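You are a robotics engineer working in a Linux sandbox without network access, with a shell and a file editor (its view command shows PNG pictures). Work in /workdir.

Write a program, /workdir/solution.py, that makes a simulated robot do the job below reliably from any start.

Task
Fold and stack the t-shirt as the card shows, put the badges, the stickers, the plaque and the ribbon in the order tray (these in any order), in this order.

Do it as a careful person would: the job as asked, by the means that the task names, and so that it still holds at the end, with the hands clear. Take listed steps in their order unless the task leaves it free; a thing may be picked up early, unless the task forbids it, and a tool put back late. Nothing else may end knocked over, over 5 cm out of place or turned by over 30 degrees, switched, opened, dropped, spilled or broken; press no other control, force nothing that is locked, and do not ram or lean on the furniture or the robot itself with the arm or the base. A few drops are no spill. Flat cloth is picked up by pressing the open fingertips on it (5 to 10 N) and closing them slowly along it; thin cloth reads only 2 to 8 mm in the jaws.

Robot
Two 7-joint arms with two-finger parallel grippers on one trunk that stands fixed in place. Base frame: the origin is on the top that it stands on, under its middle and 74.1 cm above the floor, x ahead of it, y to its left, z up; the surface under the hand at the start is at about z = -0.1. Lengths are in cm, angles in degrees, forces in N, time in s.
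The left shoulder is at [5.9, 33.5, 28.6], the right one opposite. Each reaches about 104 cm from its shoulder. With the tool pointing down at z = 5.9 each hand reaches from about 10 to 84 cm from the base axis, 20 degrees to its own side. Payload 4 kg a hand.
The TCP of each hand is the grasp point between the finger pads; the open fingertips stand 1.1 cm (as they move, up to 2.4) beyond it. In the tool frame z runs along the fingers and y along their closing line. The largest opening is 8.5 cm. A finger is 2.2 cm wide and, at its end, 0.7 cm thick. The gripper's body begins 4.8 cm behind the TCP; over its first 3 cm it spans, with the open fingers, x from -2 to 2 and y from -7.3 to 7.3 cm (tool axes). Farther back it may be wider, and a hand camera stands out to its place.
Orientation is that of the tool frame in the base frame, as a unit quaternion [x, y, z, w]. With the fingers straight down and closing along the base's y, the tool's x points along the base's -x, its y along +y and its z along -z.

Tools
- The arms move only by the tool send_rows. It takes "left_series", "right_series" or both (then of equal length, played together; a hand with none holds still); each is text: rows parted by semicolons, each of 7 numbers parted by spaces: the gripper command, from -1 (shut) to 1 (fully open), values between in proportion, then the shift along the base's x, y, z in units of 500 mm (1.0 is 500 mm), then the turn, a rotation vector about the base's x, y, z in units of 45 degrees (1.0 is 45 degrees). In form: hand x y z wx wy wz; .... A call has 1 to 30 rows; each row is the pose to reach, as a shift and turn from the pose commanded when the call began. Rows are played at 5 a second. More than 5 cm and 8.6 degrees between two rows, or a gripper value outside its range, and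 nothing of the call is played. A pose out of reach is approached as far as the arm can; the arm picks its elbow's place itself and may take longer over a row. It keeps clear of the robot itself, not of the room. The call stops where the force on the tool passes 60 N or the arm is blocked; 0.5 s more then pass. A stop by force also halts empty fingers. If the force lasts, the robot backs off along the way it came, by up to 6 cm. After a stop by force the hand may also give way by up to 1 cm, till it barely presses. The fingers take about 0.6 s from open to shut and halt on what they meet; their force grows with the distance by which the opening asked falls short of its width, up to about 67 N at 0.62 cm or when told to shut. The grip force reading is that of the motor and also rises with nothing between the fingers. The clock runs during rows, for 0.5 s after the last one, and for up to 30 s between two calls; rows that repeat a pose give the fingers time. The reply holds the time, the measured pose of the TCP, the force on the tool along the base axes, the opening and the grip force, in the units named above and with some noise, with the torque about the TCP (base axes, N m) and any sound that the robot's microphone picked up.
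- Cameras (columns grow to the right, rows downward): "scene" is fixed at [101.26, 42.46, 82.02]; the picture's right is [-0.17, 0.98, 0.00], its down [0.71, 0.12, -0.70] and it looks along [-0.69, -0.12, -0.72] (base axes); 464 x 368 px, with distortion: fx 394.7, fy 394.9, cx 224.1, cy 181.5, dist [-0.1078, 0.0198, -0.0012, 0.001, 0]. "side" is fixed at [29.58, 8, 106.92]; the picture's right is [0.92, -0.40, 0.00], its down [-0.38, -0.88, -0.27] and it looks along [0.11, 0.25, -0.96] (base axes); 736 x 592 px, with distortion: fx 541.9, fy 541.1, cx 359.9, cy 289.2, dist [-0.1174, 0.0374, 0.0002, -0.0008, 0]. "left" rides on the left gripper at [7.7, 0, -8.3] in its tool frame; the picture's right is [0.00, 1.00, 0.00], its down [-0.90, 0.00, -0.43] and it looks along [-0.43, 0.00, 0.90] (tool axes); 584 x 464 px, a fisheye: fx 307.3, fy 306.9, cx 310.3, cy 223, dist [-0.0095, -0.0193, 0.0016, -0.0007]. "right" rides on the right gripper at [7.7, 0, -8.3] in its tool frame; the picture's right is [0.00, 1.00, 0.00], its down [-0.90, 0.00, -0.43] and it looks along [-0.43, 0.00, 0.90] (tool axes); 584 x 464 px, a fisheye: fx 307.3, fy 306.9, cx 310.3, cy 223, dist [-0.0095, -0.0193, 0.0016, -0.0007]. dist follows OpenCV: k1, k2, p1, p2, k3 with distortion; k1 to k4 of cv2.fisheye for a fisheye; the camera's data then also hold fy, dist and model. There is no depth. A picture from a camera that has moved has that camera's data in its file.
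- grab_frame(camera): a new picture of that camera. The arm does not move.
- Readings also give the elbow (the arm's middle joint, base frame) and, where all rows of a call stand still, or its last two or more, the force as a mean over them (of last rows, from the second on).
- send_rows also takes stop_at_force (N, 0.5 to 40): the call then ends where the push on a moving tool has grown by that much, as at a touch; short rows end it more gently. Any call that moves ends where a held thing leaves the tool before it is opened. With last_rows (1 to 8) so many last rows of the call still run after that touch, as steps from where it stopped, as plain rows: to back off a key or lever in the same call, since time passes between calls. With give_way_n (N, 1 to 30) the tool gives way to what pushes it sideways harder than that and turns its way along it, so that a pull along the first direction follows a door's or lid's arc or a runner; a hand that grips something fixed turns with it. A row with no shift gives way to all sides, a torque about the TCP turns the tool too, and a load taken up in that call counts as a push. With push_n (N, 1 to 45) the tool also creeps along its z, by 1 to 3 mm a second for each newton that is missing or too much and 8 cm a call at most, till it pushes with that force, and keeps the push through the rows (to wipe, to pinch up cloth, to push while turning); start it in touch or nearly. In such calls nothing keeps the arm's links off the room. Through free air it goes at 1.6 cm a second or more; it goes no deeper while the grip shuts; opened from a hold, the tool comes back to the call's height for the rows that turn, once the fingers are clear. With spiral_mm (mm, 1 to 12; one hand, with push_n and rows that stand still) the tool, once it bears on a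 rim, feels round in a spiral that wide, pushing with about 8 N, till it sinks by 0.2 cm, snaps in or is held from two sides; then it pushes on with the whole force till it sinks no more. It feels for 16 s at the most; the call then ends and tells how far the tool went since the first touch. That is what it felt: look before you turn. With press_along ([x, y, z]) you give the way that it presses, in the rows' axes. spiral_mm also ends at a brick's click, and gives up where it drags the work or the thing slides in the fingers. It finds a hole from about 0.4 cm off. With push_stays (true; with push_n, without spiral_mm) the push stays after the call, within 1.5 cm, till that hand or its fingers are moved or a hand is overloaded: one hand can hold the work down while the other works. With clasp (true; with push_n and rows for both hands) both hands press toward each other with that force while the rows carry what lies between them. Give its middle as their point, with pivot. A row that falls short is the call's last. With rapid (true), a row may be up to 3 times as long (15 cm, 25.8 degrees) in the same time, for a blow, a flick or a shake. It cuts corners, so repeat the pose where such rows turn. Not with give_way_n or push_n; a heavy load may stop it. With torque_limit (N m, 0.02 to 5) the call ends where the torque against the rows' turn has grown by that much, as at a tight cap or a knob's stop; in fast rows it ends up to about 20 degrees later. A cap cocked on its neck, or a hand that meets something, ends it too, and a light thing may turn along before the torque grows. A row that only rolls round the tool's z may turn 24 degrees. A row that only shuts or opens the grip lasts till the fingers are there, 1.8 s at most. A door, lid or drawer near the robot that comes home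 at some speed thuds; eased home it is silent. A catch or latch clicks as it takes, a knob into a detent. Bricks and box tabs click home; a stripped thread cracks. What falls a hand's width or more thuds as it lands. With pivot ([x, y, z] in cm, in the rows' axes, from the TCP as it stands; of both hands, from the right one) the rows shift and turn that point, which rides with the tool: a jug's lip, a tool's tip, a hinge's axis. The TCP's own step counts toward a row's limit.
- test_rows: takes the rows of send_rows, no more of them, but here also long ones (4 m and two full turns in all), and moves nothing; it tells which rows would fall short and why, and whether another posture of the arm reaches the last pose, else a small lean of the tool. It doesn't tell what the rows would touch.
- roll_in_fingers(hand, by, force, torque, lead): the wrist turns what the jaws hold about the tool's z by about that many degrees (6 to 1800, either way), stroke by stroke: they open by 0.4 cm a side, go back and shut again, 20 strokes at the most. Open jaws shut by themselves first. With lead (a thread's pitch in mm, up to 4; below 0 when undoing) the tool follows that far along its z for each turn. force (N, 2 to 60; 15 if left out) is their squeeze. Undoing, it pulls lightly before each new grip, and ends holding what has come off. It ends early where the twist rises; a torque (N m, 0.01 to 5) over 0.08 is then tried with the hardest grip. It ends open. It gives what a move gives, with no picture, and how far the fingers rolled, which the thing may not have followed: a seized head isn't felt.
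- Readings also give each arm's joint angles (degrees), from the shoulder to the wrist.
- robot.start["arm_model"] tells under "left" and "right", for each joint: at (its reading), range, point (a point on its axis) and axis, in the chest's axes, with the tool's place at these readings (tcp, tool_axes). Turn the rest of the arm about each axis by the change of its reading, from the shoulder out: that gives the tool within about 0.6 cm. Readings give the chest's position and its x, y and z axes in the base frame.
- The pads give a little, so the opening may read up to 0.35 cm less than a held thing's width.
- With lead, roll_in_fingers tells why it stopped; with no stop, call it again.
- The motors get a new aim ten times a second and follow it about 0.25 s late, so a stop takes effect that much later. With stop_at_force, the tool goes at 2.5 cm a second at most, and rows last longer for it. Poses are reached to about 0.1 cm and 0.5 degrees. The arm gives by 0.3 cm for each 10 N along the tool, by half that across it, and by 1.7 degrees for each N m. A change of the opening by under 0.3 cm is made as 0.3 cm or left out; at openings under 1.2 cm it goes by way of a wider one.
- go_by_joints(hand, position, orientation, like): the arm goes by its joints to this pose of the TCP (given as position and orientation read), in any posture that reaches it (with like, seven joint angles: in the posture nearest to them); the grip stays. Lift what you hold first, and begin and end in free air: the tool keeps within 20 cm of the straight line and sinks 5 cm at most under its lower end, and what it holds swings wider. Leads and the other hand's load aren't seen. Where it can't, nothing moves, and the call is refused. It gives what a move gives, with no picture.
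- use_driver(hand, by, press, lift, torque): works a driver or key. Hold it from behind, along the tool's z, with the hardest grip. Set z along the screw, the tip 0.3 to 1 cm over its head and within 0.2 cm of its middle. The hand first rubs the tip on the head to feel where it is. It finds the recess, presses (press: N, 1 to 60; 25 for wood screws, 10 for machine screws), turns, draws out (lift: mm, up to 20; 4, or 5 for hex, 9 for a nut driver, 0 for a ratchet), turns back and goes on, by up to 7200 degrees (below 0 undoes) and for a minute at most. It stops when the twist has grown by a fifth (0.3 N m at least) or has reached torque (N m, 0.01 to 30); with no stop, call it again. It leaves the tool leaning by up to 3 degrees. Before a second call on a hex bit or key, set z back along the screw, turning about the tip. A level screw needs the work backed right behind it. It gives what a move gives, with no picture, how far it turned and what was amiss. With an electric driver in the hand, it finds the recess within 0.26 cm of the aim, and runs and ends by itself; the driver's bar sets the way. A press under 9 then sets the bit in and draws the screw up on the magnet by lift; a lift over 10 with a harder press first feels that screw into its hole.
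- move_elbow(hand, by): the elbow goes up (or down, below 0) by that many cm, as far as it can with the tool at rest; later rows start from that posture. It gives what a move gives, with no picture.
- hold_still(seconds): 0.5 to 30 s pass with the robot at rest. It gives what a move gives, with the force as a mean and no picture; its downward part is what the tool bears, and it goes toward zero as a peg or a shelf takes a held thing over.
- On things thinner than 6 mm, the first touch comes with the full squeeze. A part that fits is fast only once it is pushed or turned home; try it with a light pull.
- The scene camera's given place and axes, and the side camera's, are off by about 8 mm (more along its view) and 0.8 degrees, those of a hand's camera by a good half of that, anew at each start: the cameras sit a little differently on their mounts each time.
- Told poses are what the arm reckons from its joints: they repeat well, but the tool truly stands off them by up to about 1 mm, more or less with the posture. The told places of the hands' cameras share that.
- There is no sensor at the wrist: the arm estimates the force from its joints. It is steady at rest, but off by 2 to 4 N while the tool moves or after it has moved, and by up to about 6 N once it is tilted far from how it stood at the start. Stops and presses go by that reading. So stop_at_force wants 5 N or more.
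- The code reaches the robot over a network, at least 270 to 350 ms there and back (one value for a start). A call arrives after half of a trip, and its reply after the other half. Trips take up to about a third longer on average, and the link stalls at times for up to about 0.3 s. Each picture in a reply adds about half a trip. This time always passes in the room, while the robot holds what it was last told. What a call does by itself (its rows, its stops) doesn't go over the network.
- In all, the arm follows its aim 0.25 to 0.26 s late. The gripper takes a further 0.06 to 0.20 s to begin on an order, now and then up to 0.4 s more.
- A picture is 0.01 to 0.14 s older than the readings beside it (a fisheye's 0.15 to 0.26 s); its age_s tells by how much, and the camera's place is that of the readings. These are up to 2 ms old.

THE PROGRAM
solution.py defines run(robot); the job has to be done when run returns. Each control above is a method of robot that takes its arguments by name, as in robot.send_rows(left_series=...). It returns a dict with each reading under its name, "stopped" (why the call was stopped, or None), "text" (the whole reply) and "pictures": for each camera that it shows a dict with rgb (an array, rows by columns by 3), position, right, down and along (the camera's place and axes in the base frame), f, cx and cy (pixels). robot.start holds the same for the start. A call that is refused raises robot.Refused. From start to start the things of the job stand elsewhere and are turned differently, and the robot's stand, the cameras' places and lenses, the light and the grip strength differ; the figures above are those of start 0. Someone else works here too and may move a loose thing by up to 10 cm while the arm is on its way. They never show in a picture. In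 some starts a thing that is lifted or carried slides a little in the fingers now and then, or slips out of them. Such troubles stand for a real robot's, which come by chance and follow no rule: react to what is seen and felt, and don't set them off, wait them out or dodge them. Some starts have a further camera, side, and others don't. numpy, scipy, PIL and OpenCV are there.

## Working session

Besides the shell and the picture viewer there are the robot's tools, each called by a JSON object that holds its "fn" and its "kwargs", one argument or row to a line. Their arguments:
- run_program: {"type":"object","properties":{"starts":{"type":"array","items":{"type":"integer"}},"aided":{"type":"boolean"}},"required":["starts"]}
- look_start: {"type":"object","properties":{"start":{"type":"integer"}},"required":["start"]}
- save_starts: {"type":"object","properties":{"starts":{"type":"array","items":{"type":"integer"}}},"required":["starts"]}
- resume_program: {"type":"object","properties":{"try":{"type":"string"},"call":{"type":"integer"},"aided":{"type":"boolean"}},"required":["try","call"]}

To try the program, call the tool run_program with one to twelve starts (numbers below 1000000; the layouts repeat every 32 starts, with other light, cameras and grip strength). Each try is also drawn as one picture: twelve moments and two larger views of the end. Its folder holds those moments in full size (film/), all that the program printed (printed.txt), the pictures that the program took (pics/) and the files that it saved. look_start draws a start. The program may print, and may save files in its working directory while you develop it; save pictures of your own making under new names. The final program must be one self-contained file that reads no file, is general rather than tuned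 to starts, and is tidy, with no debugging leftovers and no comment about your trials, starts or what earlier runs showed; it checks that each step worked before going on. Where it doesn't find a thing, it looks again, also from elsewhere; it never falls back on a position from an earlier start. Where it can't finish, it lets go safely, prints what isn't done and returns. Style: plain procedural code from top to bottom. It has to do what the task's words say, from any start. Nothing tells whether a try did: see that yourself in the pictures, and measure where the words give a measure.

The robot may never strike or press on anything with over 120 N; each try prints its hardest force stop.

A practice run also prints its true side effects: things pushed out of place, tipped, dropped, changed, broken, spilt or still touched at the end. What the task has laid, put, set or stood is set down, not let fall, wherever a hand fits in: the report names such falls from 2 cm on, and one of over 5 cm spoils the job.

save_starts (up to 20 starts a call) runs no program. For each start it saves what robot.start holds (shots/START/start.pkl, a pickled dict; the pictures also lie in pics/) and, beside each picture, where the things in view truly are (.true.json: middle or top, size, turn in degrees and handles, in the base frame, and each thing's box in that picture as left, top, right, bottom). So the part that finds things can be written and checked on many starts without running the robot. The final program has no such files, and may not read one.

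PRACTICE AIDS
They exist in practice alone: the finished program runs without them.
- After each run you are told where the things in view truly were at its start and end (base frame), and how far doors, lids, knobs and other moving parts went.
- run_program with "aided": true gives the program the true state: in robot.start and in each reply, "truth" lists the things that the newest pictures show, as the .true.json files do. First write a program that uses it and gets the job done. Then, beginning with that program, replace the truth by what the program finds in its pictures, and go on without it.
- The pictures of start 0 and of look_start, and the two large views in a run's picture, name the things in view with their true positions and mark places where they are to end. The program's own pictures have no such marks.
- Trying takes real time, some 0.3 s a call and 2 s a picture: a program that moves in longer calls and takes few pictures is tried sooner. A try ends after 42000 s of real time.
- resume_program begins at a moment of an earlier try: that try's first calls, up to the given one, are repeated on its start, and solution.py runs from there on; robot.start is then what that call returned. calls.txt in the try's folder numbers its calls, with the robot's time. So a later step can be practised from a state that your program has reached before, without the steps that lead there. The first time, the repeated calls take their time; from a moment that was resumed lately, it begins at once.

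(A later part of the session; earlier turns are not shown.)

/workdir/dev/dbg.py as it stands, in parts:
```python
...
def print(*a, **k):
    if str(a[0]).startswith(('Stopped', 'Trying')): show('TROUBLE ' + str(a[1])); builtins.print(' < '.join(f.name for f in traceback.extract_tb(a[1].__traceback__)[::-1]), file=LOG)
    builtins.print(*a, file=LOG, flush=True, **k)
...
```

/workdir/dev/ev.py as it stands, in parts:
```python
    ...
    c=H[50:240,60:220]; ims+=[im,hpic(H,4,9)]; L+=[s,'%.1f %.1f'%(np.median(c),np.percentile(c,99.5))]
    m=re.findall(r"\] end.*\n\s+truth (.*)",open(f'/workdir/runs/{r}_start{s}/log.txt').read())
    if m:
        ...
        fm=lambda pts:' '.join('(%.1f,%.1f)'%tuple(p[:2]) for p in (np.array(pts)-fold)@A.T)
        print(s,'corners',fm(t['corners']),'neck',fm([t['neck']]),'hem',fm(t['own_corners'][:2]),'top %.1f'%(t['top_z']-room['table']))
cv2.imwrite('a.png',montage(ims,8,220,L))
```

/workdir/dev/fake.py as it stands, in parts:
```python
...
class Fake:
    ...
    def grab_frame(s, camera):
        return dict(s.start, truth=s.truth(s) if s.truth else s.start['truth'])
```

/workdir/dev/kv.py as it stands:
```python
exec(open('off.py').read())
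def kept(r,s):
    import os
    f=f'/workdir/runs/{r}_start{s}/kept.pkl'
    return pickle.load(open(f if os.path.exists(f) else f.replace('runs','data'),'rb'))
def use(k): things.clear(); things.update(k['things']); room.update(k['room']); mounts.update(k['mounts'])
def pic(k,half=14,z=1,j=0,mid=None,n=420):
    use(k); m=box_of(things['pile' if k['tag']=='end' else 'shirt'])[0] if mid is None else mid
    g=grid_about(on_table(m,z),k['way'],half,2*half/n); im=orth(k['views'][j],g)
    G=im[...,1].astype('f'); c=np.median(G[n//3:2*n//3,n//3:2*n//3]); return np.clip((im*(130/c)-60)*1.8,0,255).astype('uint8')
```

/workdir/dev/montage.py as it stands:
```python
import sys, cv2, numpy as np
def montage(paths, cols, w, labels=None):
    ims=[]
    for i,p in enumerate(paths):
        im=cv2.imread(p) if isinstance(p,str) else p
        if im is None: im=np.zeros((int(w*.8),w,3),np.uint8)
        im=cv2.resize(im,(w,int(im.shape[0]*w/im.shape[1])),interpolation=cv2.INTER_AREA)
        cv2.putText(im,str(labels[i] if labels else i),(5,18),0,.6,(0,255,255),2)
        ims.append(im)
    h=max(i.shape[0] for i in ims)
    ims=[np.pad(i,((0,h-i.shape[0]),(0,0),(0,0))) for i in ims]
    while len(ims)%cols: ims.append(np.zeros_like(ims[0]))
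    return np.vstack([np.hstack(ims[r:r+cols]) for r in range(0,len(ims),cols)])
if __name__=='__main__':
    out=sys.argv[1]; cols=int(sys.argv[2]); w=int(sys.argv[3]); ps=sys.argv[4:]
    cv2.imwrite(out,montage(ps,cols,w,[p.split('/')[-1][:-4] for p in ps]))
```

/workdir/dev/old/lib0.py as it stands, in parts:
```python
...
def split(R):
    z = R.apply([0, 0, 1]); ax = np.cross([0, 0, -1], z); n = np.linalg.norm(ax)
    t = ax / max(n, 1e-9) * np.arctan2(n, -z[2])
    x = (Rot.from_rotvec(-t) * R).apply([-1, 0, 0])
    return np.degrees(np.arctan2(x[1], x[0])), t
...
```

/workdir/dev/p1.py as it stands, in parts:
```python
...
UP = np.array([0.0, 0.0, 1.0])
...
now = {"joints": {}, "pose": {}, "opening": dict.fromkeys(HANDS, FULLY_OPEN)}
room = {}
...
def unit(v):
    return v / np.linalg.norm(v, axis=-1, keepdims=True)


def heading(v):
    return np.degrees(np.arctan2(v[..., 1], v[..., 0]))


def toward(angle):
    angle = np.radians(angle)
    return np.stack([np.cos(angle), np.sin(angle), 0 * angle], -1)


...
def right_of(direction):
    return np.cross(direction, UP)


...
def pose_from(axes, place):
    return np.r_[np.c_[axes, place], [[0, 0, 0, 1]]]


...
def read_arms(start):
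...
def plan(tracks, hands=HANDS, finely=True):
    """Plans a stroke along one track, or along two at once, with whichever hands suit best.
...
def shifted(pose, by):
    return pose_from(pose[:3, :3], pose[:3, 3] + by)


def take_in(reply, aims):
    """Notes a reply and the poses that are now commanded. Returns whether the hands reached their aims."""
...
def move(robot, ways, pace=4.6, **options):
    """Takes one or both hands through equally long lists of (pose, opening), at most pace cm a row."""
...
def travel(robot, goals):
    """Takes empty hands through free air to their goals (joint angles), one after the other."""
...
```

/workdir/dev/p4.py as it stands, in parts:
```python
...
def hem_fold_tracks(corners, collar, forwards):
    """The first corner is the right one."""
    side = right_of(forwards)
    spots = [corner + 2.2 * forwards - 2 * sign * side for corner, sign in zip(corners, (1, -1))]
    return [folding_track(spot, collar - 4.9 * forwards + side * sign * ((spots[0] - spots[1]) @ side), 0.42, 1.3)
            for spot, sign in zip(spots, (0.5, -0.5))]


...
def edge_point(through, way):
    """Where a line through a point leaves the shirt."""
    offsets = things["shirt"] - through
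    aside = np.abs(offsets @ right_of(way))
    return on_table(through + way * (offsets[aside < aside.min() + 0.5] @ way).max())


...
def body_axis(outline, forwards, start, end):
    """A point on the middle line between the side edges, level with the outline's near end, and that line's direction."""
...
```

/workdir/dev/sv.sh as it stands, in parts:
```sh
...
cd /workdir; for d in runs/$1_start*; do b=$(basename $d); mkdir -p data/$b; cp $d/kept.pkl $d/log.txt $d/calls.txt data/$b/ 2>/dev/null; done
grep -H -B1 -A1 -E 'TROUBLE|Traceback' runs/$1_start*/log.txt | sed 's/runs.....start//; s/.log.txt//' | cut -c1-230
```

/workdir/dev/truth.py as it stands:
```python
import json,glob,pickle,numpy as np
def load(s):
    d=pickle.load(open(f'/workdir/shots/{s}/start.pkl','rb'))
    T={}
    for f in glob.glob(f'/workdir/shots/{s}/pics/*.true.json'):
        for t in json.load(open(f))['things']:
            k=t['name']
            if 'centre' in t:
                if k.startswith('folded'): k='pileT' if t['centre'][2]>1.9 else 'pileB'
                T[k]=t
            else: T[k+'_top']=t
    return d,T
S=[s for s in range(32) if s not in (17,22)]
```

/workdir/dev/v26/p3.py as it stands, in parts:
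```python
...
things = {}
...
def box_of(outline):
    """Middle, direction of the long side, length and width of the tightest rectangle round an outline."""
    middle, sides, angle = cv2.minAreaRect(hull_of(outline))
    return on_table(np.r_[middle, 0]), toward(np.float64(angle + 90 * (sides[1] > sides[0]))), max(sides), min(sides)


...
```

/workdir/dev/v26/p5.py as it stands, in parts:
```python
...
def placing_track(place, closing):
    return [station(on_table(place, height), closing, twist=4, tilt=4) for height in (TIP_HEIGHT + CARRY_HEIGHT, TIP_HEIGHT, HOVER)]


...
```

```bash
cd /workdir/dev && export OMP_NUM_THREADS=1; cat off.py; cat > t58.py <<'E'
__name__='x'; exec(open('st.py').read())
np.set_printoptions(precision=1,suppress=True,linewidth=170)
ims=[];L=[]
for r,s in [a.split(':') for a in sys.argv[1:]]:
    K=kept(r,s); T=[k['tag'] for k in K]; i=T.index('hem'); k=K[i-1]
    S=pickle.load(open(f'/workdir/shots/{int(s)%32}/start.pkl','rb')); read_arms(S); take_in(S,{}); use(k)
    pile=K[i]['pile']; forwards=K[i]['way']
    hem = edge_point(body_axis(things["shirt"], forwards, 5, 2 * pile["length"] - 6)[0], -forwards)
    corners = []
    for outward in (right_of(forwards), -right_of(forwards)):
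        side = edge_point(hem + 3.5 * forwards, outward)
        corners.append(side - forwards * np.clip((side - edge_point(side - 2.5 * outward, -forwards)) @ forwards, 2, 3.8))
    st=plan(hem_fold_tracks(np.array(corners), hem + forwards * ((things["shirt"] - hem) @ forwards).max(), forwards))
    print(s,'%.1f'%st['cost'])
    for h,P in st['poses'].items():
        P=P[st['marks']]; print('  ',h,'RL'[st['index'][h]],'twist',((heading(P[:,:3,1])-heading(forwards)+90)%180-90).round()[1:-1],'fwd',np.degrees(np.arcsin(-P[:,:3,2]@forwards)).round()[1:-1],'side',np.degrees(np.arcsin(-P[:,:3,2]@right_of(forwards))).round()[1:-1])
    ims+=[pic(k,14,.5,0,mid=hem+10*forwards,n=300),pic(K[i],14,2,1,n=300)]; L+=[s,'']
cv2.imwrite('a.png',montage(ims,6,300,L))
E
python3 t58.py 027:60 027:68 027:41 027:71 027:76 027:385
```

```text
# offline helpers
import glob,time,sys
for f in 'p1 p2 p3 p4 p5'.split(): exec(compile(open(f'/workdir/dev/{f}.py').read(),f+'.py','exec'))
from truth import load,S,pickle
from montage import montage
np.set_printoptions(precision=1,suppress=True,linewidth=200)
S11=[0,1,4,9,10,13,18,19,21,25,26,28]
def mk(p):
    h=p['hand']; M=p['pose']; z=M[:3,2]
    st=plan([[station(M[:3,3],heading(M[:3,1]),np.degrees(-z),5,5)]],[h]); now['joints'][h]=st['joints'][h][0]
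    v=view_of(p,h); v['rgb']=p['rgb']; return v
def load11(s):
    D=pickle.load(open(f'/workdir/data/011_start{s}/data.pkl','rb')); T=load(s)[1]
    read_arms(D['start']); now['pose']={}; take_in(D['start'],{})
    V={'survey':[dict(view_of(D['start']['pictures'][h],h),rgb=D['start']['pictures'][h]['rgb']) for h in HANDS]}
    mk(D['survey'][4])
    for k in D:
        if k!='start': V[k]=V.get(k,[])+[mk(p) for p in D[k]]
    room['table']=T['badges']['foot_top_z'][0]
    return V,T
def orth(v,g): return cv2.remap(v['rgb'],pixels_of(v,g).astype('f'),None,cv2.INTER_LINEAR)[::-1,:,::-1].copy()
def scene(s,C={}):
    if not C: C.update(pickle.load(open('/workdir/data/SC.pkl','rb')))
    th,rm,pile=C[s]; d=load(s)[0]; room.clear(); read_arms(d); now['pose']={}; take_in(d,{}); things.clear(); things.update(th)
    ob=dict(rm['obstacles'],robot=room['obstacles']['robot']); room.update(rm,obstacles=ob)
    return pile
60 12.5
   left L twist [-13.  -9.   1.   0.   0.   0.  -0.   0.] fwd [ 3.  2.  1.  0.  1. -3. -7. -5.] side [-14. -10.  -2.  -6.  -6.  -5.  -3.  -0.]
   right R twist [ 8.  9.  2. -1.  0. -0. -1.  8.] fwd [  4.   5.  15.   3.  -1.   0.  -2. -14.] side [31. 29.  8.  5.  6.  7.  8.  8.]
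68 13.5
   left L twist [-30. -19.   0.   0.   1.   1.   0.  -0.] fwd [ 11.   5.   2.   6.   3.  -6. -10. -11.] side [-18. -14.  -6.  -6.  -6.  -5.  -3.  -0.]
   right R twist [ 5.  5. -0.  1.  1. -0. -2.  1.] fwd [ 2.  2.  4. -1. -2.  1.  3. -9.] side [20. 19.  6.  5.  6.  7.  7. 11.]
41 15.9
   left L twist [ 38.  27.  -1.  -0.  -1.  -7.  -8. -13.] fwd [ 13.   7.   1.  -1.  -2.  -7. -11. -17.] side [15. 11. -8. -9. -8. -4. -3. -3.]
   right R twist [ 1.  1.  0.  0.  0.  0. -0.  1.] fwd [ 0.  1.  3.  1.  1.  7.  9. -0.] side [20. 19.  9.  9.  9.  9.  7.  7.]
71 11.8
   left L twist [-16. -10.  -1.  -1.  -1.  -1.  -1.  -0.] fwd [  4.   2.  -3.  -1.  -0.  -8. -10.  -8.] side [-14.  -9.  -7.  -9.  -8.  -5.  -5.  -3.]
   right R twist [ 9. 10. -2. -2. -1. -5. -3.  4.] fwd [  5.   5.  11.   3.   1.   7.   1. -13.] side [30. 28. 10.  9. 11.  9. 11. 15.]
76 11.5
   left L twist [-27. -18.  -1.  -1.  -0.   0.  -0.  -0.] fwd [10.  5.  2.  5.  3. -5. -6. -6.] side [-18. -14.  -6.  -6.  -6.  -5.  -4.  -2.]
   right R twist [ 5.  6. -1.  0.  1. -1. -3. -0.] fwd [ 2.  3.  6. -0. -2.  2.  4. -7.] side [23. 21.  7.  6.  7.  7.  8. 10.]
385 4.8
   left R twist [15.  9. -0. -5. -0. -0. -0. -0.] fwd [  4.   2.  -2. -12. -12.  -5.  -4.  -8.] side [14.  9.  1. -9. -3. -0. -1. -1.]
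   right L twist [-0. -0.  0.  0. -0. -0. -0. -0.] fwd [0. 0. 2. 7. 6. 0. 1. 0.] side [-0. -1. -1. -1. -1. -1. -1. -1.]
```

View /workdir/dev/a.png

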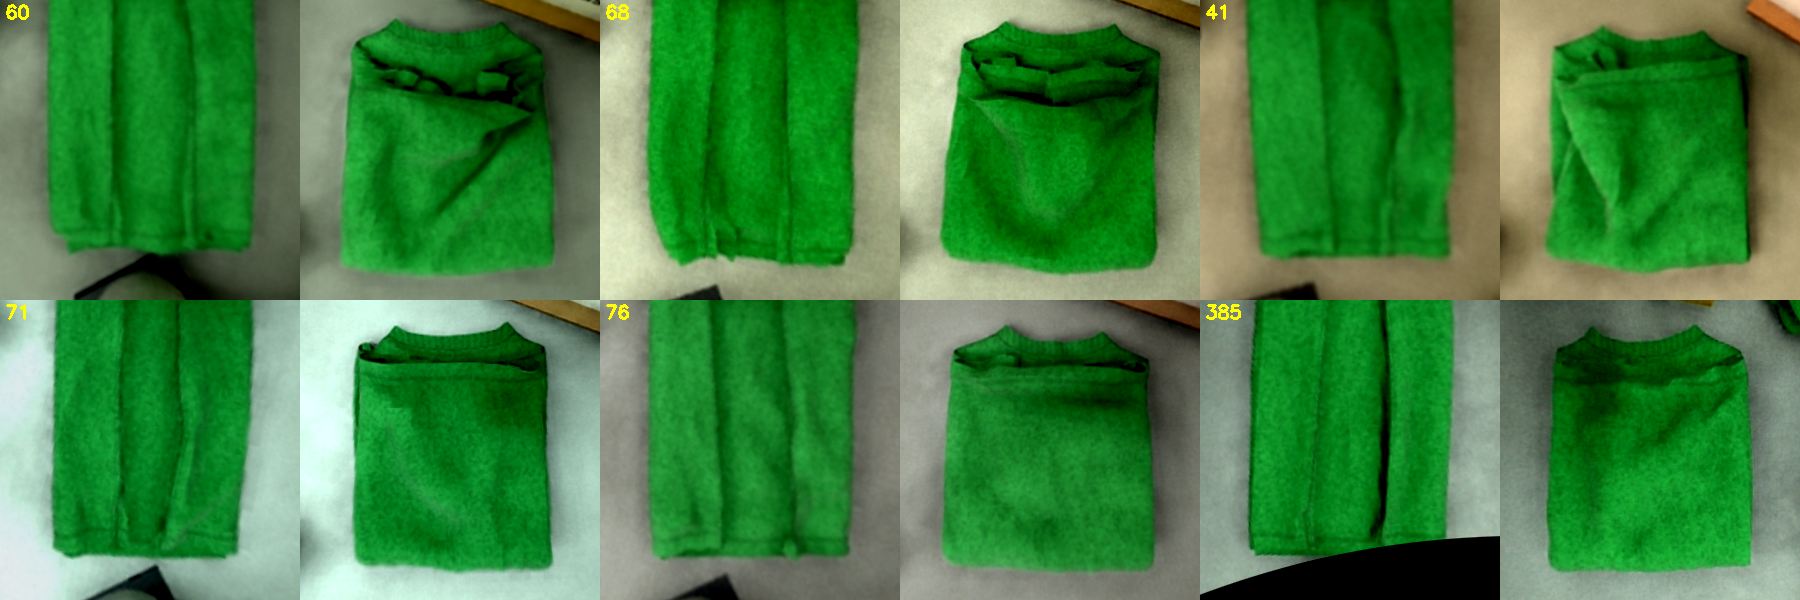

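```bash
cd /workdir/dev && export OMP_NUM_THREADS=1; cat > t59.py <<'E'
__name__='x'; exec(open('st.py').read()); import re,ast
ims=[];L=[]
for r,s in [a.split(':') for a in sys.argv[1:]]:
    K=kept(r,s); T=[k['tag'] for k in K]; i=T.index('hem'); k=K[i]; use(k); f=k['way']; m=box_of(things['shirt'])[0]
    top=((things['shirt']-m)@f).max()
    t=ast.literal_eval(re.findall(r"\] hem.*\n\s+truth (.*)",open(f'/workdir/runs/{r}_start{s}/log.txt').read())[0])
    print(s,(np.array(t['own_corners'])-m-top*f)@np.array([f,right_of(f),UP]).T)
    for j in range(4): ims.append(pic(k,11,2,j,mid=m+4*f,n=420)); L.append(s)
cv2.imwrite('a.png',montage(ims,4,420,L))
E
python3 t59.py 027:60 027:68 | tr -d '\n'
```

```text
60 [[ -4.6   3.7   1.2] [ -4.4  -4.9   2.6] [-12.   -0.3   1.3] [-10.6  -4.4   1.3]]68 [[ -4.7   4.4   2.1] [ -3.   -3.8   1.6] [-12.5   0.8   1.6] [-12.5   3.8   1.8]]
```

View /workdir/dev/a.png

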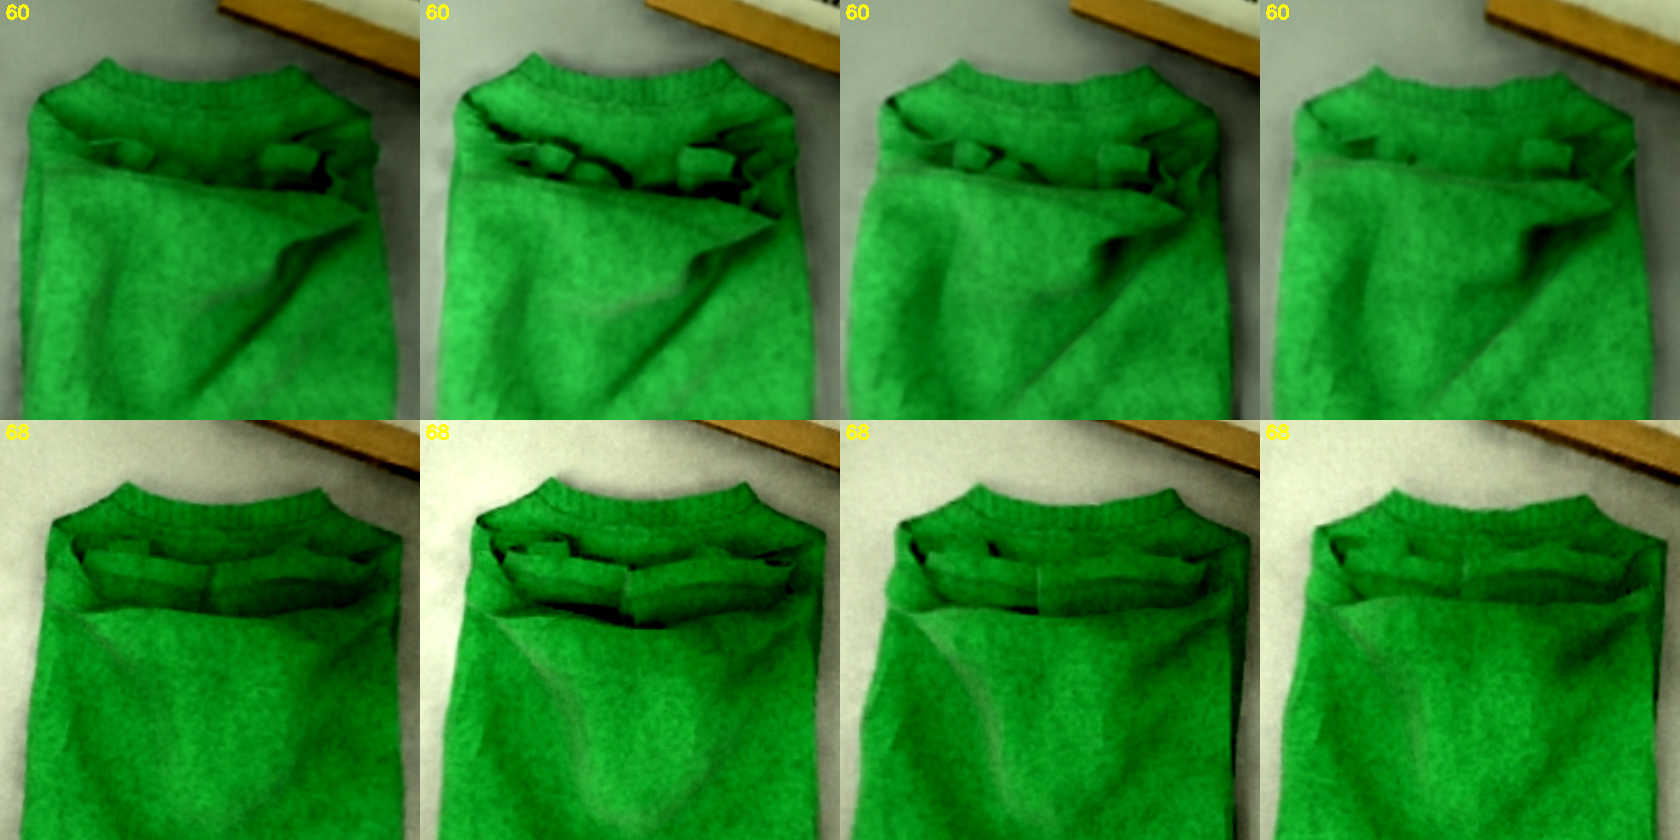

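```bash
cd /workdir/dev && cat t55.py; python3 t55.py badges 027 | cut -c1-220; cat e21.py; grep -h -E "grip|lift|TROUB" ../runs/029_start1/log.txt | cut -c1-110 | head -40; grep -n "GRIP_DEPTH, \|THIN, SLEEVE\|HEM" v24/p4.py v26/p4.py v26/dbg.py | cut -c1-200
```

```text
import glob,re,sys
for r in sys.argv[2:]:
  for f in sorted(glob.glob(f'/workdir/data/{r}_start*/log.txt')):
    t=open(f).read()
    for m in re.finditer(r'^(%s) (\w).*\[([^\[]*)\]\n((?:.*go .*\n)*)((?:   grip.*\n)*)(.*)'%sys.argv[1],t,re.M):
        G=re.findall(r'grip (\S+) (\S+) (\S+)',m[5]); e=re.search(m[2]+r': \[.*?\] Fz\S+ (w\S+ g\S+)',m[6])
        print(f.split('/')[3].replace('_start','/'),m[1][:3],m[3].split()[2],len(G),' '.join('%s:%s'%(g[0],g[2]) for g in G[-7:]),'|',e and e[1],'TROUBLE' in m[6] or '')
027/32 bad 4.3 40 2.67:0.0 2.62:0.1 2.57:0.1 2.52:0.0 2.47:0.1 2.42:0.0 2.37:0.1 | w2.41 g0.1 True
027/32 bad 4.4 9 4.25:0.3 4.20:0.1 4.15:0.3 4.10:0.6 4.05:0.7 4.00:1.0 3.95:2.4 | w4.03 g1.0 
027/385 bad 4.8 12 4.51:0.0 4.46:0.1 4.41:0.0 4.36:0.0 4.31:0.1 4.26:0.8 4.21:0.0 | w4.16 g0.2 True
027/385 bad 4.6 13 4.26:0.1 4.21:0.0 4.16:0.1 4.11:0.0 4.06:0.3 4.01:0.4 3.96:1.1 | w3.96 g0.7 True
027/385 bad 4.4 13 4.14:0.0 4.09:0.0 4.04:0.4 3.99:0.0 3.94:0.5 3.89:0.8 3.84:1.7 | w3.93 g1.6 
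027/40 bad 4.4 10 4.30:0.1 4.25:0.0 4.20:0.1 4.15:0.0 4.10:0.0 4.05:0.1 4.00:1.7 | w4.08 g2.5 
027/41 bad 4.9 0  | w7.16 g0.3 True
027/41 bad 4.8 13 4.55:0.1 4.50:0.2 4.45:0.0 4.40:0.0 4.35:1.1 4.30:0.5 4.25:3.6 | w4.36 g3.6 
027/45 bad 4.4 10 4.23:0.1 4.18:0.0 4.13:0.0 4.08:0.1 4.03:1.4 3.98:1.0 3.93:3.0 | w4.04 g3.8 
027/459 bad 4.8 10 4.64:0.1 4.59:0.0 4.54:0.1 4.49:0.0 4.44:0.1 4.39:0.8 4.34:2.7 | w4.39 g2.6 
027/60 bad 4.8 13 4.46:0.1 4.41:0.0 4.36:0.1 4.31:0.1 4.26:0.1 4.21:1.0 4.16:1.8 | w4.22 g21.5 
027/68 bad 4.2 7 4.17:0.1 4.12:0.1 4.07:0.2 4.02:0.0 3.97:0.0 3.92:0.0 3.87:2.1 | w3.89 g2.5 
027/71 bad 4.6 8 4.53:0.1 4.48:0.0 4.43:0.0 4.38:0.1 4.33:0.1 4.28:0.1 4.23:1.7 | w4.29 g1.8 
027/76 bad 4.5 9 4.37:0.0 4.32:0.0 4.27:0.2 4.22:0.1 4.17:0.1 4.12:1.1 4.07:2.7 | w4.16 g2.6 
027/82 bad 4.8 9 4.68:0.0 4.63:0.0 4.58:0.0 4.53:0.5 4.48:0.7 4.43:0.9 4.38:2.4 | w4.45 g2.4 
027/89 bad 4.6 7 4.65:0.1 4.60:0.1 4.55:0.0 4.50:0.0 4.45:0.1 4.40:0.1 4.35:2.2 | w4.33 g0.0 
def run2(robot):
    wider, turn = [(0.33, 90), (0.33, 0), (0.52, 90)][NUM // 32 % 3]
    read_arms(robot.start); take_in(robot.start, {})
    T = {t['name']: t for t in robot.start['truth']}['badges']; room['table'] = T['foot_top_z'][0]
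    for i in range(2):
        st = plan([placing_track(np.array(T['centre']), T['yaw'] + turn)[::-1]], ['right'])
        (h, P), = st['poses'].items(); D = shifted(P[st['marks'][1]], -.3 * UP)
        travel(robot, {h: st['joints'][h][0]})
        for z in (13, 10, 7.5, 5, 4):
            move(robot, {h: [(shifted(D, z * UP), 8.5)]}); T = {t['name']: t for t in robot.grab_frame(camera=h)['truth']}['badges']
            if not i: print(z, T['centre'][:2], end=' ')
    size = T['size'][turn // 90]; print('VAR', wider, turn, size)
    move(robot, {h: [(P[0], min(size + 2, 8.5))] * 3 + [(D, min(size + 2, 8.5))]}, 2)
    def mv(w, **k):
        try: move(robot, {h: w}, **k)
        except Trouble as e: print('!' + str(e)[30:50], end=' ')
        s = [v for k, v in now['reply'].items() if 'sound' in k or 'heard' in k]
        if s: print(s, end=' ')
    for o in np.arange(size + .3, size - .3, -.025):
        mv([(D, o + w) for w in (wider, wider, 0, 0)]); r = now['reply']; r2 = robot.hold_still(seconds=.5)
        print('%.0f:%.0f:%s/%s' % (100 * (size - o), 100 * (size - r[h + '_width']), r[h + '_gripper_force'], r2[h + '_gripper_force']), end='')
        if o < size + .09:
            mv([(shifted(D, .8 * UP), o)]); z = [t for t in robot.grab_frame(camera=h)['truth'] if t['name'] == 'badges'][0]['centre'][2]
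            print('^%.0f' % (10 * (z - T['centre'][2])), end=''); mv([(D, o)], pace=.5)
        print('',end=' ')
    mv([(D, 8)] * 3 + [(P[0], 8)])
v24/p4.py:6:THIN, SLEEVE, THICK = (3.4, 0, 0.13), (4.0, 0, 0.13), (7.5, 18, 0.25)
v24/p4.py:7:HEM_SHORT, GRIP_DEEP, GRIP_HALF, STACK_LEAN, STACK_DRAG, STACK_END, SWEEP, OVER = 4.9, 4.3, 6.6, 50, 3.0, 1.6, 0.3, 0.0
v24/p4.py:81:    return [folding_track(spot, collar - HEM_SHORT * forwards + side * sign * ((spots[0] - spots[1]) @ side), 0.42, 1.3)
v26/p4.py:6:THIN, SLEEVE, THICK = (3.4, 0, 0.13, 2), (4.0, 0, 0.13, 2), (7.5, 18, 0.25, 3.5)
v26/p4.py:8:HEM_SHORT, GRIP_DEEP, GRIP_HALF, STACK_LEAN, STACK_DRAG, STACK_END, SWEEP, OVER = 4.9, 4.3, 6.6, 50, 3.0, 1.6, 0.3, 0.0
v26/p4.py:82:    return [folding_track(spot, collar - HEM_SHORT * forwards + side * sign * ((spots[0] - spots[1]) @ side), 0.42, 1.3)
```

```bash
cd /workdir/runs; for s in 1 33 449 5; do echo "== $s"; grep -A1 VAR 029_start$s/log.txt | sed 's/.*VAR/VAR/' | cut -c1-640; done; grep -n -i -B2 -A2 "left the tool" 027_start385/calls.txt | cut -c1-260 | head -14; grep -i -E "brok|crush|spoil" -r 027_start385/*.txt | cut -c1-300 | head
```

```text
== 1
VAR 0.33 90 4.3
-30:-35:0.0/0.2
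== 33
VAR 0.33 0 6.6
-30:-31:0.0/0.0
== 449
VAR 0.52 90 4.3
-30:-35:0.1/0.2
== 5
VAR 0.33 90 3.9
-30:-26:0.0/0.0
```

```bash
cd /workdir/runs; for s in 1 33 449 5; do echo; echo "== $s"; sed -n '/VAR/,$p' 029_start$s/log.txt | tr -d '\n' | sed 's/.*VAR/VAR/' | cut -c1-700; done; ls 027_start385 | grep -v png; grep -i -h -E "brok|crush|spoil" 02[789]_start*/*.txt | cut -c1-300 | head; tail -3 027_start385/calls.txt | cut -c1-200
```

```text
== 1
VAR 0.33 90 4.3-30:-35:0.0/0.2-27:-26:0.1/0.2-25:-26:0.0/0.1-22:-26:0.1/0.2-20:-20:0.1/0.0-17:-20:0.2/0.0-15:-20:0.8/0.1-12:-13:0.1/0.0-10:-13:0.1/0.1-7:-13:0.1/0.1^0-5:-1:0.0/0.2^0-2:-1:0.1/0.1^00:-1:0.1/0.1^03:-1:0.1/0.1^05:2:0.0/0.2^08:5:3.4/3.2^710:2:1.4/1.7^713:5:5.3/5.1^815:5:6.3/6.2^818:5:7.4/6.8^820:5:7.9/8.3^823:42:64.7/0.2! the held thing left^025:27:0.0/0.5^028:27:0.0/0.0^0

== 33
VAR 0.33 0 6.6-30:-31:0.0/0.0-27:-31:0.0/0.1-25:-31:0.0/0.0-22:-20:0.2/0.2-20:-20:0.1/0.1-17:-20:0.1/0.0-15:-20:0.0/0.0-12:-11:0.1/0.0-10:-11:0.1/0.1-7:-11:0.1/0.0^0-5:-11:0.1/0.0^0-2:-1:0.0/0.1^00:-1:0.1/0.0^03:-1:0.0/0.1^05:-1:0.1/0.1^08:-1:3.0/3.4^710:-1:4.4/4.3^813:-1:5.2/5.3^815:-1:5.7/6.1^718:-1:5.3/5.4^720:-1:6.4/6.4^723:-1:6.4/6.4^725:5:10.6/10.9^728:-1:7.4/7.1^8

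== 449
VAR 0.52 90 4.3-30:-35:0.1/0.2-27:-25:0.1/0.0-25:-25:0.2/0.0-22:-25:0.1/0.1-20:-25:0.1/0.1-17:-16:0.0/0.1-15:-16:0.1/0.1-12:-16:0.1/0.0-10:-16:0.1/0.0-7:-6:0.0/0.0^0-5:-6:0.0/0.2^0-2:-6:0.1/0.0^00:-6:0.1/0.0^03:1:0.8/0.5^85:1:0.0/0.3^08:1:0.1/0.6^010:8:4.4/4.5^713:1:1.6/1.0^815:8:5.6/4.8^818:8:6.4/6.5^820:8:7.3/7.3^823:8:9.0/8.9^825:8:8.9/8.4^728:8:12.6/12.5^8

== 5
VAR 0.33 90 3.9-30:-26:0.0/0.0-27:-30:0.2/0.0-25:-26:0.1/0.1-22:-26:0.1/0.1-20:-14:0.1/0.1-17:-18:0.2/0.0-15:-18:0.1/0.2-12:-18:0.1/0.0-10:-6:0.0/0.0-7:-6:0.0/0.1^0-5:-6:0.1/0.0^0-2:-6:0.1/0.0^00:-2:1.2/0.8^83:-2:0.5/0.5^85:2:2.7/1.8^88:2:1.4/1.0^810:6:3.4/2.7^813:2:1.6/1.7^815:6:3.8/4.2^818:6:5.6/4.8^820:6:6.2/6.5^823:10:7.1/7.7^925:10:7.8/7.6^828:10:6.9/7.2^8! the held thing left30:30:2.7/2.7^8
calls.txt
film
kept.pkl
log.txt
pics
printed.txt
solution.py
392 961.9 s grab_frame
393 965.3 s send_rows
394 965.6 s grab_frame
```

```bash
cd /workdir/dev; cat > t60.py <<'E'
import glob,re,numpy as np
D=[];n=0;post=0
for f in sorted(glob.glob('/workdir/data/02*_start*/log.txt')):
    t=open(f).read()
    for m in re.finditer(r'^(\w+) (\w).*\[([^\[]*)\]\n((?:.*go .*\n)*)((?:   grip.*\n)+)(.*)',t,re.M):
        G=np.array(re.findall(r'grip (\S+) (\S+) (\S+)',m[5]),float); n+=1
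        D+=list((G[:,1]-G[:,0])[G[:,2]<.4]); post+=max((np.cumsum(G[:,2]>.45)>0).sum()-1,0)
        if 'left the tool' in m[6] or G[:,2].max()>25: print(f.split('/')[3],m[1],' '.join('%.2f/%.2f:%.1f'%tuple(g) for g in G[-3:]),re.search(m[2]+r': \[.*?\] Fz\S+ (w\S+ g\S+)',m[6])[0] if 'TROUBLE' in m[6] else '')
print(n,post,len(D),np.percentile(D,[0,.5,5,50,95,99.5,100]).round(2))
E
python3 t60.py | cut -c1-170
```

```text
025_start36 ribbon 4.53/4.51:0.1 4.37/4.44:0.1 4.21/4.38:40.1 
027_start385 badges 4.31/4.32:0.1 4.26/4.28:0.8 4.21/4.28:0.0 r: [ 42.6 -36.7   0.4] Fz1.7 w4.16 g0.2
027_start385 badges 4.06/4.04:0.3 4.01/4.04:0.4 3.96/4.04:1.1 r: [ 42.6 -36.7   0.4] Fz1.3 w3.96 g0.7
027_start40 ribbon 4.10/4.12:0.0 r: [ 50.3 -73.7   0.1] Fz1.4 w4.08 g3.2
027_start459 ribbon 4.90/4.93:0.1 4.74/4.75:0.5 4.59/4.75:37.9 
027_start71 stickers 4.53/4.51:0.1 4.37/4.40:0.1 4.21/4.25:1.8 r: [ 42.7 -39.3   0.1] Fz0.2 w4.16 g6.5
027_start76 ribbon 4.79/4.84:0.0 4.63/4.64:0.0 4.48/4.64:27.0 
93 82 373 [-0.05 -0.05 -0.04  0.02  0.06  0.08  0.09]
```

```bash
cd /workdir/dev; cat > e22.py <<'E'
def run2(robot):
    read_arms(robot.start); take_in(robot.start, {})
    A = {t['name']: t for t in robot.start['truth']}; T = A['badges']; room['table'] = T['foot_top_z'][0]; h = 'right'
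    def see():
        return {t['name']: t for t in robot.grab_frame(camera=h)['truth']}.get('badges', T)
    def mv(w, **k):
        try: move(robot, {h: w}, **k)
        except Trouble as e: print('!' + str(e)[30:50], end=' ')
    print('size', T['size'])
    for trial in range(7):
        for i in range(3):
            c = np.array(T['centre'])
            st = plan([placing_track(c, T['yaw'] + 90)[::-1]], [h]); P = st['poses'][h]; D = shifted(P[st['marks'][1]], -.3 * UP)
            if i or not trial: mv([(shifted(now['pose'][h], 5 * UP), 8.5)]); travel(robot, {h: st['joints'][h][0]})
            mv([(shifted(D, 6 * UP), 8.5)]); T = see()
            if np.linalg.norm(T['centre'] - c) < .3: break
        size = T['size'][1]; D = shifted(D, toward(T['yaw'] + 90.) * .15 * (-1) ** trial + toward(T['yaw'] + 0.) * .3)
        mv([(shifted(D, 6 * UP), size + 2)] * 2 + [(D, size + 2)], pace=1.5)
        for o in np.arange(size + .2 + .007 * trial, size - .3, -.04):
            mv([(D, o + w) for w in (.52, .52, 0, 0)]); a = now['reply'][h + '_gripper_force']
            if a > .45:
                b = robot.hold_still(seconds=.5)[h + '_gripper_force']; print('%.0f:%s/%s' % (100 * (size - o), a, b), end=' ')
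                if b > .35: break
        U = shifted(D, 4.7 * UP); V = pose_from(Rotation.from_euler('z', 25, degrees=True).as_matrix() @ U[:3, :3], U[:3, 3] + 15 * unit((np.array([35, 0, 0]) - U[:3, 3]) * [1, 1, 0]))
        mv([(U, o), (V, o), (U, o), (V, o), (U, o)], pace=2.5); T2 = see()
        print('up %.1f g %s' % (T2['centre'][2] - T['centre'][2], now['reply'][h + '_gripper_force']), end=' | ')
        mv([(shifted(D, .1 * UP), o)], pace=.7); mv([(D, size + 1.5)] * 3 + [(shifted(D, 6 * UP), size + 1.5)], pace=2); T = see()
    print()
E
bash mk.sh p1.py p2.py p3.py p4.py p5.py p6.py dbg.py e22.py
```

```text
(no output)
```

{"fn": "run_program", "kwargs": {
  "starts": [385,1,449,5,37,60,41,89],
  "aided": true
}}

```text
start 385: the program ran to its end; ended at 257 s after 129 calls; force stops 0; side effects: none; picture: runs/030_start385/film.png
truly, at the start (base frame, cm): green t-shirt middle [29.1, -14.9, 3.2], its own corners (two of the hem, then the upper outer ends) [[26.0, -22.3, 0.1], [28.5, -15.4, 0.1], [40.1, -14.8, 0.1], [19.8, -16.5, 0.1]], the middle of its top edge [34.8, -8.4, 0.5], 21% lying open; badges middle [42.7, -36.7, 1.5], turned 37.0 degrees; order tray top [61.4, -33.7, 0.4], turned -43.0 degrees; stickers middle [48.5, -40.5, 1.7], turned -39.0 degrees; plaque middle [52.6, -46.8, 1.1], turned 67.0 degrees; ribbon middle [59.6, -53.2, 1.3], turned -172.0 degrees; folded green t-shirt middle [33.5, -53.8, 3.0]; folded green t-shirt middle [33.3, -53.0, 1.0]; order tray middle [61.4, -33.7, 1.5], turned -43.0 degrees
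truly, at the end (base frame, cm): green t-shirt middle [29.1, -14.9, 3.2], its own corners (two of the hem, then the upper outer ends) [[26.0, -22.3, 0.1], [28.5, -15.4, 0.1], [40.1, -14.8, 0.1], [19.8, -16.5, 0.1]], the middle of its top edge [34.8, -8.4, 0.5], 21% lying open; badges middle [42.9, -36.9, 1.5], turned 37.0 degrees; order tray top [61.4, -33.7, 0.4], turned -43.0 degrees; stickers middle [48.5, -40.6, 1.7], turned -39.0 degrees; plaque middle [52.6, -46.8, 1.1], turned 67.0 degrees; ribbon middle [59.6, -53.2, 1.3], turned -172.0 degrees; order tray middle [61.4, -33.7, 1.5], turned -43.0 degrees; folded green t-shirt middle [33.5, -53.8, 3.0]; folded green t-shirt middle [33.3, -53.0, 1.0]

start 1: the program ran to its end; ended at 241 s after 119 calls; force stops 0; side effects: none; picture: runs/030_start1/film.png
truly, at the start (base frame, cm): green t-shirt middle [29.1, -14.9, 3.2], its own corners (two of the hem, then the upper outer ends) [[26.0, -22.2, 0.1], [28.5, -15.4, 0.1], [40.1, -14.8, 0.1], [19.8, -16.5, 0.1]], the middle of its top edge [34.8, -8.4, 0.5], 21% lying open; badges middle [42.7, -36.7, 1.5], turned 37.0 degrees; order tray top [61.4, -33.7, 0.4], turned -43.0 degrees; stickers middle [48.5, -40.5, 1.7], turned -39.0 degrees; plaque middle [52.6, -46.8, 1.1], turned 67.0 degrees; ribbon middle [59.6, -53.2, 1.3], turned -172.0 degrees; folded green t-shirt middle [33.5, -53.8, 3.0]; folded green t-shirt middle [33.3, -53.0, 1.0]; order tray middle [61.4, -33.7, 1.5], turned -43.0 degrees
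truly, at the end (base frame, cm): green t-shirt middle [29.1, -14.9, 3.2], its own corners (two of the hem, then the upper outer ends) [[26.0, -22.2, 0.1], [28.5, -15.4, 0.1], [40.1, -14.8, 0.1], [19.8, -16.5, 0.1]], the middle of its top edge [34.8, -8.4, 0.5], 21% lying open; badges middle [42.7, -36.6, 1.5], turned 38.0 degrees; order tray top [61.4, -33.7, 0.4], turned -43.0 degrees; stickers middle [48.5, -40.5, 1.7], turned -39.0 degrees; plaque middle [52.6, -46.8, 1.1], turned 67.0 degrees; ribbon middle [59.6, -53.2, 1.3], turned -172.0 degrees; order tray middle [61.4, -33.7, 1.5], turned -43.0 degrees; folded green t-shirt middle [33.5, -53.8, 3.0]; folded green t-shirt middle [33.3, -53.0, 1.0]

start 449: the program ran to its end; ended at 236 s after 119 calls; force stops 0; side effects: none; picture: runs/030_start449/film.png
truly, at the start (base frame, cm): green t-shirt middle [29.1, -14.9, 3.2], its own corners (two of the hem, then the upper outer ends) [[26.0, -22.2, 0.1], [28.5, -15.4, 0.1], [40.1, -14.8, 0.1], [19.8, -16.5, 0.1]], the middle of its top edge [34.8, -8.4, 0.5], 21% lying open; badges middle [42.7, -36.7, 1.5], turned 37.0 degrees; order tray top [61.4, -33.7, 0.4], turned -43.0 degrees; stickers middle [48.5, -40.5, 1.7], turned -39.0 degrees; plaque middle [52.6, -46.8, 1.1], turned 67.0 degrees; ribbon middle [59.6, -53.2, 1.3], turned -172.0 degrees; folded green t-shirt middle [33.5, -53.8, 3.0]; folded green t-shirt middle [33.3, -53.0, 1.0]; order tray middle [61.4, -33.7, 1.5], turned -43.0 degrees
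truly, at the end (base frame, cm): green t-shirt middle [29.1, -14.9, 3.2], its own corners (two of the hem, then the upper outer ends) [[26.0, -22.2, 0.1], [28.5, -15.4, 0.1], [40.1, -14.8, 0.1], [19.8, -16.5, 0.1]], the middle of its top edge [34.8, -8.4, 0.5], 21% lying open; badges middle [42.6, -36.3, 1.5], turned 37.0 degrees; order tray top [61.4, -33.7, 0.4], turned -43.0 degrees; stickers middle [48.5, -40.5, 1.7], turned -39.0 degrees; plaque middle [52.6, -46.8, 1.1], turned 67.0 degrees; ribbon middle [59.6, -53.2, 1.3], turned -172.0 degrees; order tray middle [61.4, -33.7, 1.5], turned -43.0 degrees; folded green t-shirt middle [33.5, -53.8, 3.0]; folded green t-shirt middle [33.3, -53.0, 1.0]

start 5: the program ran to its end; ended at 241 s after 119 calls; force stops 0; side effects: none; picture: runs/030_start5/film.png
truly, at the start (base frame, cm): green t-shirt middle [29.4, -12.2, 2.9], its own corners (two of the hem, then the upper outer ends) [[23.9, -18.0, -0.1], [28.6, -12.4, -0.1], [39.7, -16.0, -0.1], [20.1, -10.4, -0.1]], the middle of its top edge [37.0, -8.1, 0.3], 20% lying open; badges middle [41.5, -31.2, 1.2], turned 153.0 degrees; order tray top [64.1, -31.4, 0.1], turned -44.0 degrees; stickers middle [45.6, -38.9, 1.4], turned -37.0 degrees; plaque middle [51.0, -44.6, 0.7], turned 4.0 degrees; ribbon middle [48.8, -56.7, 1.0], turned -144.0 degrees; folded green t-shirt middle [31.0, -50.7, 2.7]; folded green t-shirt middle [31.0, -49.9, 0.7]; order tray middle [64.1, -31.4, 1.2], turned -44.0 degrees
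truly, at the end (base frame, cm): green t-shirt middle [29.3, -12.2, 2.8], its own corners (two of the hem, then the upper outer ends) [[23.9, -18.0, -0.1], [28.6, -12.4, -0.1], [39.7, -15.9, -0.1], [20.1, -10.4, -0.1]], the middle of its top edge [37.0, -8.1, 0.3], 20% lying open; badges middle [41.3, -31.3, 1.2], turned 153.0 degrees; order tray top [64.1, -31.4, 0.1], turned -44.0 degrees; stickers middle [45.6, -38.9, 1.4], turned -37.0 degrees; plaque middle [51.0, -44.6, 0.7], turned 4.0 degrees; ribbon middle [48.8, -56.7, 1.0], turned -144.0 degrees; folded green t-shirt middle [31.0, -49.9, 0.7]; folded green t-shirt middle [31.0, -50.7, 2.7]; order tray middle [64.1, -31.4, 1.2], turned -44.0 degrees

start 37: the program ran to its end; ended at 249 s after 121 calls; force stops 0; side effects: none; picture: runs/030_start37/film.png
truly, at the start (base frame, cm): green t-shirt middle [29.4, -12.2, 2.9], its own corners (two of the hem, then the upper outer ends) [[23.9, -18.0, -0.1], [28.6, -12.4, -0.1], [39.7, -16.0, -0.1], [20.1, -10.4, -0.1]], the middle of its top edge [37.0, -8.1, 0.3], 20% lying open; badges middle [41.5, -31.3, 1.2], turned 153.0 degrees; order tray top [64.1, -31.4, 0.1], turned -44.0 degrees; stickers middle [45.6, -38.9, 1.4], turned -37.0 degrees; plaque middle [51.0, -44.6, 0.7], turned 4.0 degrees; ribbon middle [48.8, -56.8, 1.0], turned -144.0 degrees; folded green t-shirt middle [31.0, -50.8, 2.7]; folded green t-shirt middle [31.0, -49.9, 0.7]
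truly, at the end (base frame, cm): green t-shirt middle [29.4, -12.2, 3.0], its own corners (two of the hem, then the upper outer ends) [[23.9, -18.0, -0.1], [28.6, -12.4, -0.1], [39.7, -16.0, -0.1], [20.1, -10.4, -0.1]], the middle of its top edge [37.0, -8.1, 0.3], 20% lying open; badges middle [41.3, -31.7, 1.2], turned 153.0 degrees; order tray top [64.1, -31.4, 0.1], turned -44.0 degrees; stickers middle [45.6, -38.9, 1.4], turned -37.0 degrees; plaque middle [51.0, -44.6, 0.7], turned 4.0 degrees; ribbon middle [48.8, -56.8, 1.0], turned -144.0 degrees; folded green t-shirt middle [31.0, -49.9, 0.7]; folded green t-shirt middle [31.0, -50.8, 2.7]; order tray middle [64.1, -31.4, 1.2], turned -44.0 degrees

start 60: the program ran to its end; ended at 240 s after 125 calls; force stops 0; side effects: none; picture: runs/030_start60/film.png
truly, at the start (base frame, cm): green t-shirt middle [15.8, -13.0, 2.3], its own corners (two of the hem, then the upper outer ends) [[9.0, -17.0, -0.7], [15.0, -13.0, -0.7], [24.7, -19.5, -0.8], [7.4, -8.6, -0.8]], the middle of its top edge [24.3, -11.2, -0.4], 21% lying open; badges middle [34.0, -32.7, 0.6], turned 49.0 degrees; order tray top [52.4, -27.7, -0.5], turned -25.0 degrees; stickers middle [39.3, -38.0, 0.7], turned -56.0 degrees; plaque middle [45.2, -45.8, 0.2], turned 42.0 degrees; ribbon middle [49.3, -50.1, 0.4], turned -44.0 degrees; folded green t-shirt middle [24.4, -50.1, 2.1]; folded green t-shirt middle [24.4, -49.3, 0.1]; order tray middle [52.4, -27.7, 0.5], turned -25.0 degrees
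truly, at the end (base frame, cm): green t-shirt middle [15.8, -13.0, 2.3], its own corners (two of the hem, then the upper outer ends) [[9.0, -17.0, -0.7], [15.0, -13.0, -0.7], [24.7, -19.5, -0.8], [7.4, -8.6, -0.8]], the middle of its top edge [24.3, -11.2, -0.4], 21% lying open; badges middle [31.7, -24.6, 0.6], turned 45.0 degrees; order tray top [52.4, -27.7, -0.5], turned -25.0 degrees; stickers middle [39.3, -38.0, 0.7], turned -56.0 degrees; plaque middle [45.2, -45.8, 0.2], turned 42.0 degrees; ribbon middle [49.3, -50.1, 0.4], turned -44.0 degrees; order tray middle [52.4, -27.7, 0.5], turned -25.0 degrees; folded green t-shirt middle [24.4, -49.3, 0.1]; folded green t-shirt middle [24.4, -50.1, 2.1]

start 41: the program ran to its end; ended at 253 s after 123 calls; force stops 0; side effects: none; picture: runs/030_start41/film.png
truly, at the start (base frame, cm): green t-shirt middle [18.6, -3.4, 3.0], its own corners (two of the hem, then the upper outer ends) [[14.1, -9.9, 0.0], [17.9, -3.7, 0.0], [29.4, -5.6, -0.1], [9.2, -3.0, -0.1]], the middle of its top edge [25.6, 1.8, 0.3], 21% lying open; badges middle [39.7, -29.8, 1.2], turned 23.0 degrees; order tray top [53.8, -18.9, 0.2], turned -26.0 degrees; stickers middle [44.0, -36.6, 1.5], turned -54.0 degrees; plaque middle [50.6, -41.1, 0.9], turned 39.0 degrees; ribbon middle [55.3, -47.6, 1.1], turned -51.0 degrees; folded green t-shirt middle [28.2, -47.9, 2.8]; folded green t-shirt middle [28.1, -47.0, 0.8]; order tray middle [53.8, -18.9, 1.4], turned -26.0 degrees
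truly, at the end (base frame, cm): green t-shirt middle [18.6, -3.4, 3.0], its own corners (two of the hem, then the upper outer ends) [[14.1, -9.9, 0.0], [17.9, -3.7, 0.0], [29.4, -5.6, -0.1], [9.2, -3.0, -0.1]], the middle of its top edge [25.6, 1.8, 0.3], 21% lying open; badges middle [39.7, -29.3, 1.2], turned 23.0 degrees; order tray top [53.8, -18.9, 0.2], turned -26.0 degrees; stickers middle [44.0, -36.6, 1.5], turned -54.0 degrees; plaque middle [50.6, -41.1, 0.9], turned 39.0 degrees; ribbon middle [55.3, -47.6, 1.1], turned -51.0 degrees; order tray middle [53.8, -18.9, 1.4], turned -26.0 degrees; folded green t-shirt middle [28.1, -47.0, 0.8]; folded green t-shirt middle [28.2, -47.9, 2.8]

start 89: the program ran to its end; ended at 179 s after 86 calls; force stops 0; side effects: none; picture: runs/030_start89/film.png
truly, at the start (base frame, cm): green t-shirt middle [30.9, -13.2, 2.7], its own corners (two of the hem, then the upper outer ends) [[23.2, -15.0, -0.4], [30.2, -13.0, -0.4], [37.4, -22.2, -0.4], [24.3, -6.6, -0.4]], the middle of its top edge [39.6, -14.1, 0.0], 21% lying open; badges middle [25.4, -42.5, 0.9], turned -7.0 degrees; order tray top [44.2, -52.2, -0.1], turned -115.0 degrees; stickers middle [25.1, -51.6, 1.2], turned -90.0 degrees; plaque middle [24.6, -58.0, 0.5], turned -2.0 degrees; ribbon middle [22.5, -67.1, 0.8], turned -120.0 degrees; folded green t-shirt middle [6.8, -52.7, 2.5]; folded green t-shirt middle [7.3, -52.1, 0.5]; order tray middle [44.2, -52.2, 1.1], turned -115.0 degrees
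truly, at the end (base frame, cm): green t-shirt middle [30.9, -13.2, 2.7], its own corners (two of the hem, then the upper outer ends) [[23.2, -15.0, -0.4], [30.2, -13.0, -0.4], [37.4, -22.2, -0.4], [24.3, -6.6, -0.4]], the middle of its top edge [39.6, -14.1, 0.0], 21% lying open; badges middle [25.4, -43.4, 0.9], turned -4.0 degrees; order tray top [44.2, -52.2, -0.1], turned -115.0 degrees; stickers middle [25.1, -51.6, 1.2], turned -90.0 degrees; plaque middle [24.6, -58.0, 0.5], turned -2.0 degrees; ribbon middle [22.5, -67.1, 0.8], turned -120.0 degrees; folded green t-shirt middle [7.3, -52.1, 0.5]; folded green t-shirt middle [6.8, -52.7, 2.5]; order tray middle [44.2, -52.2, 1.1], turned -115.0 degrees
```

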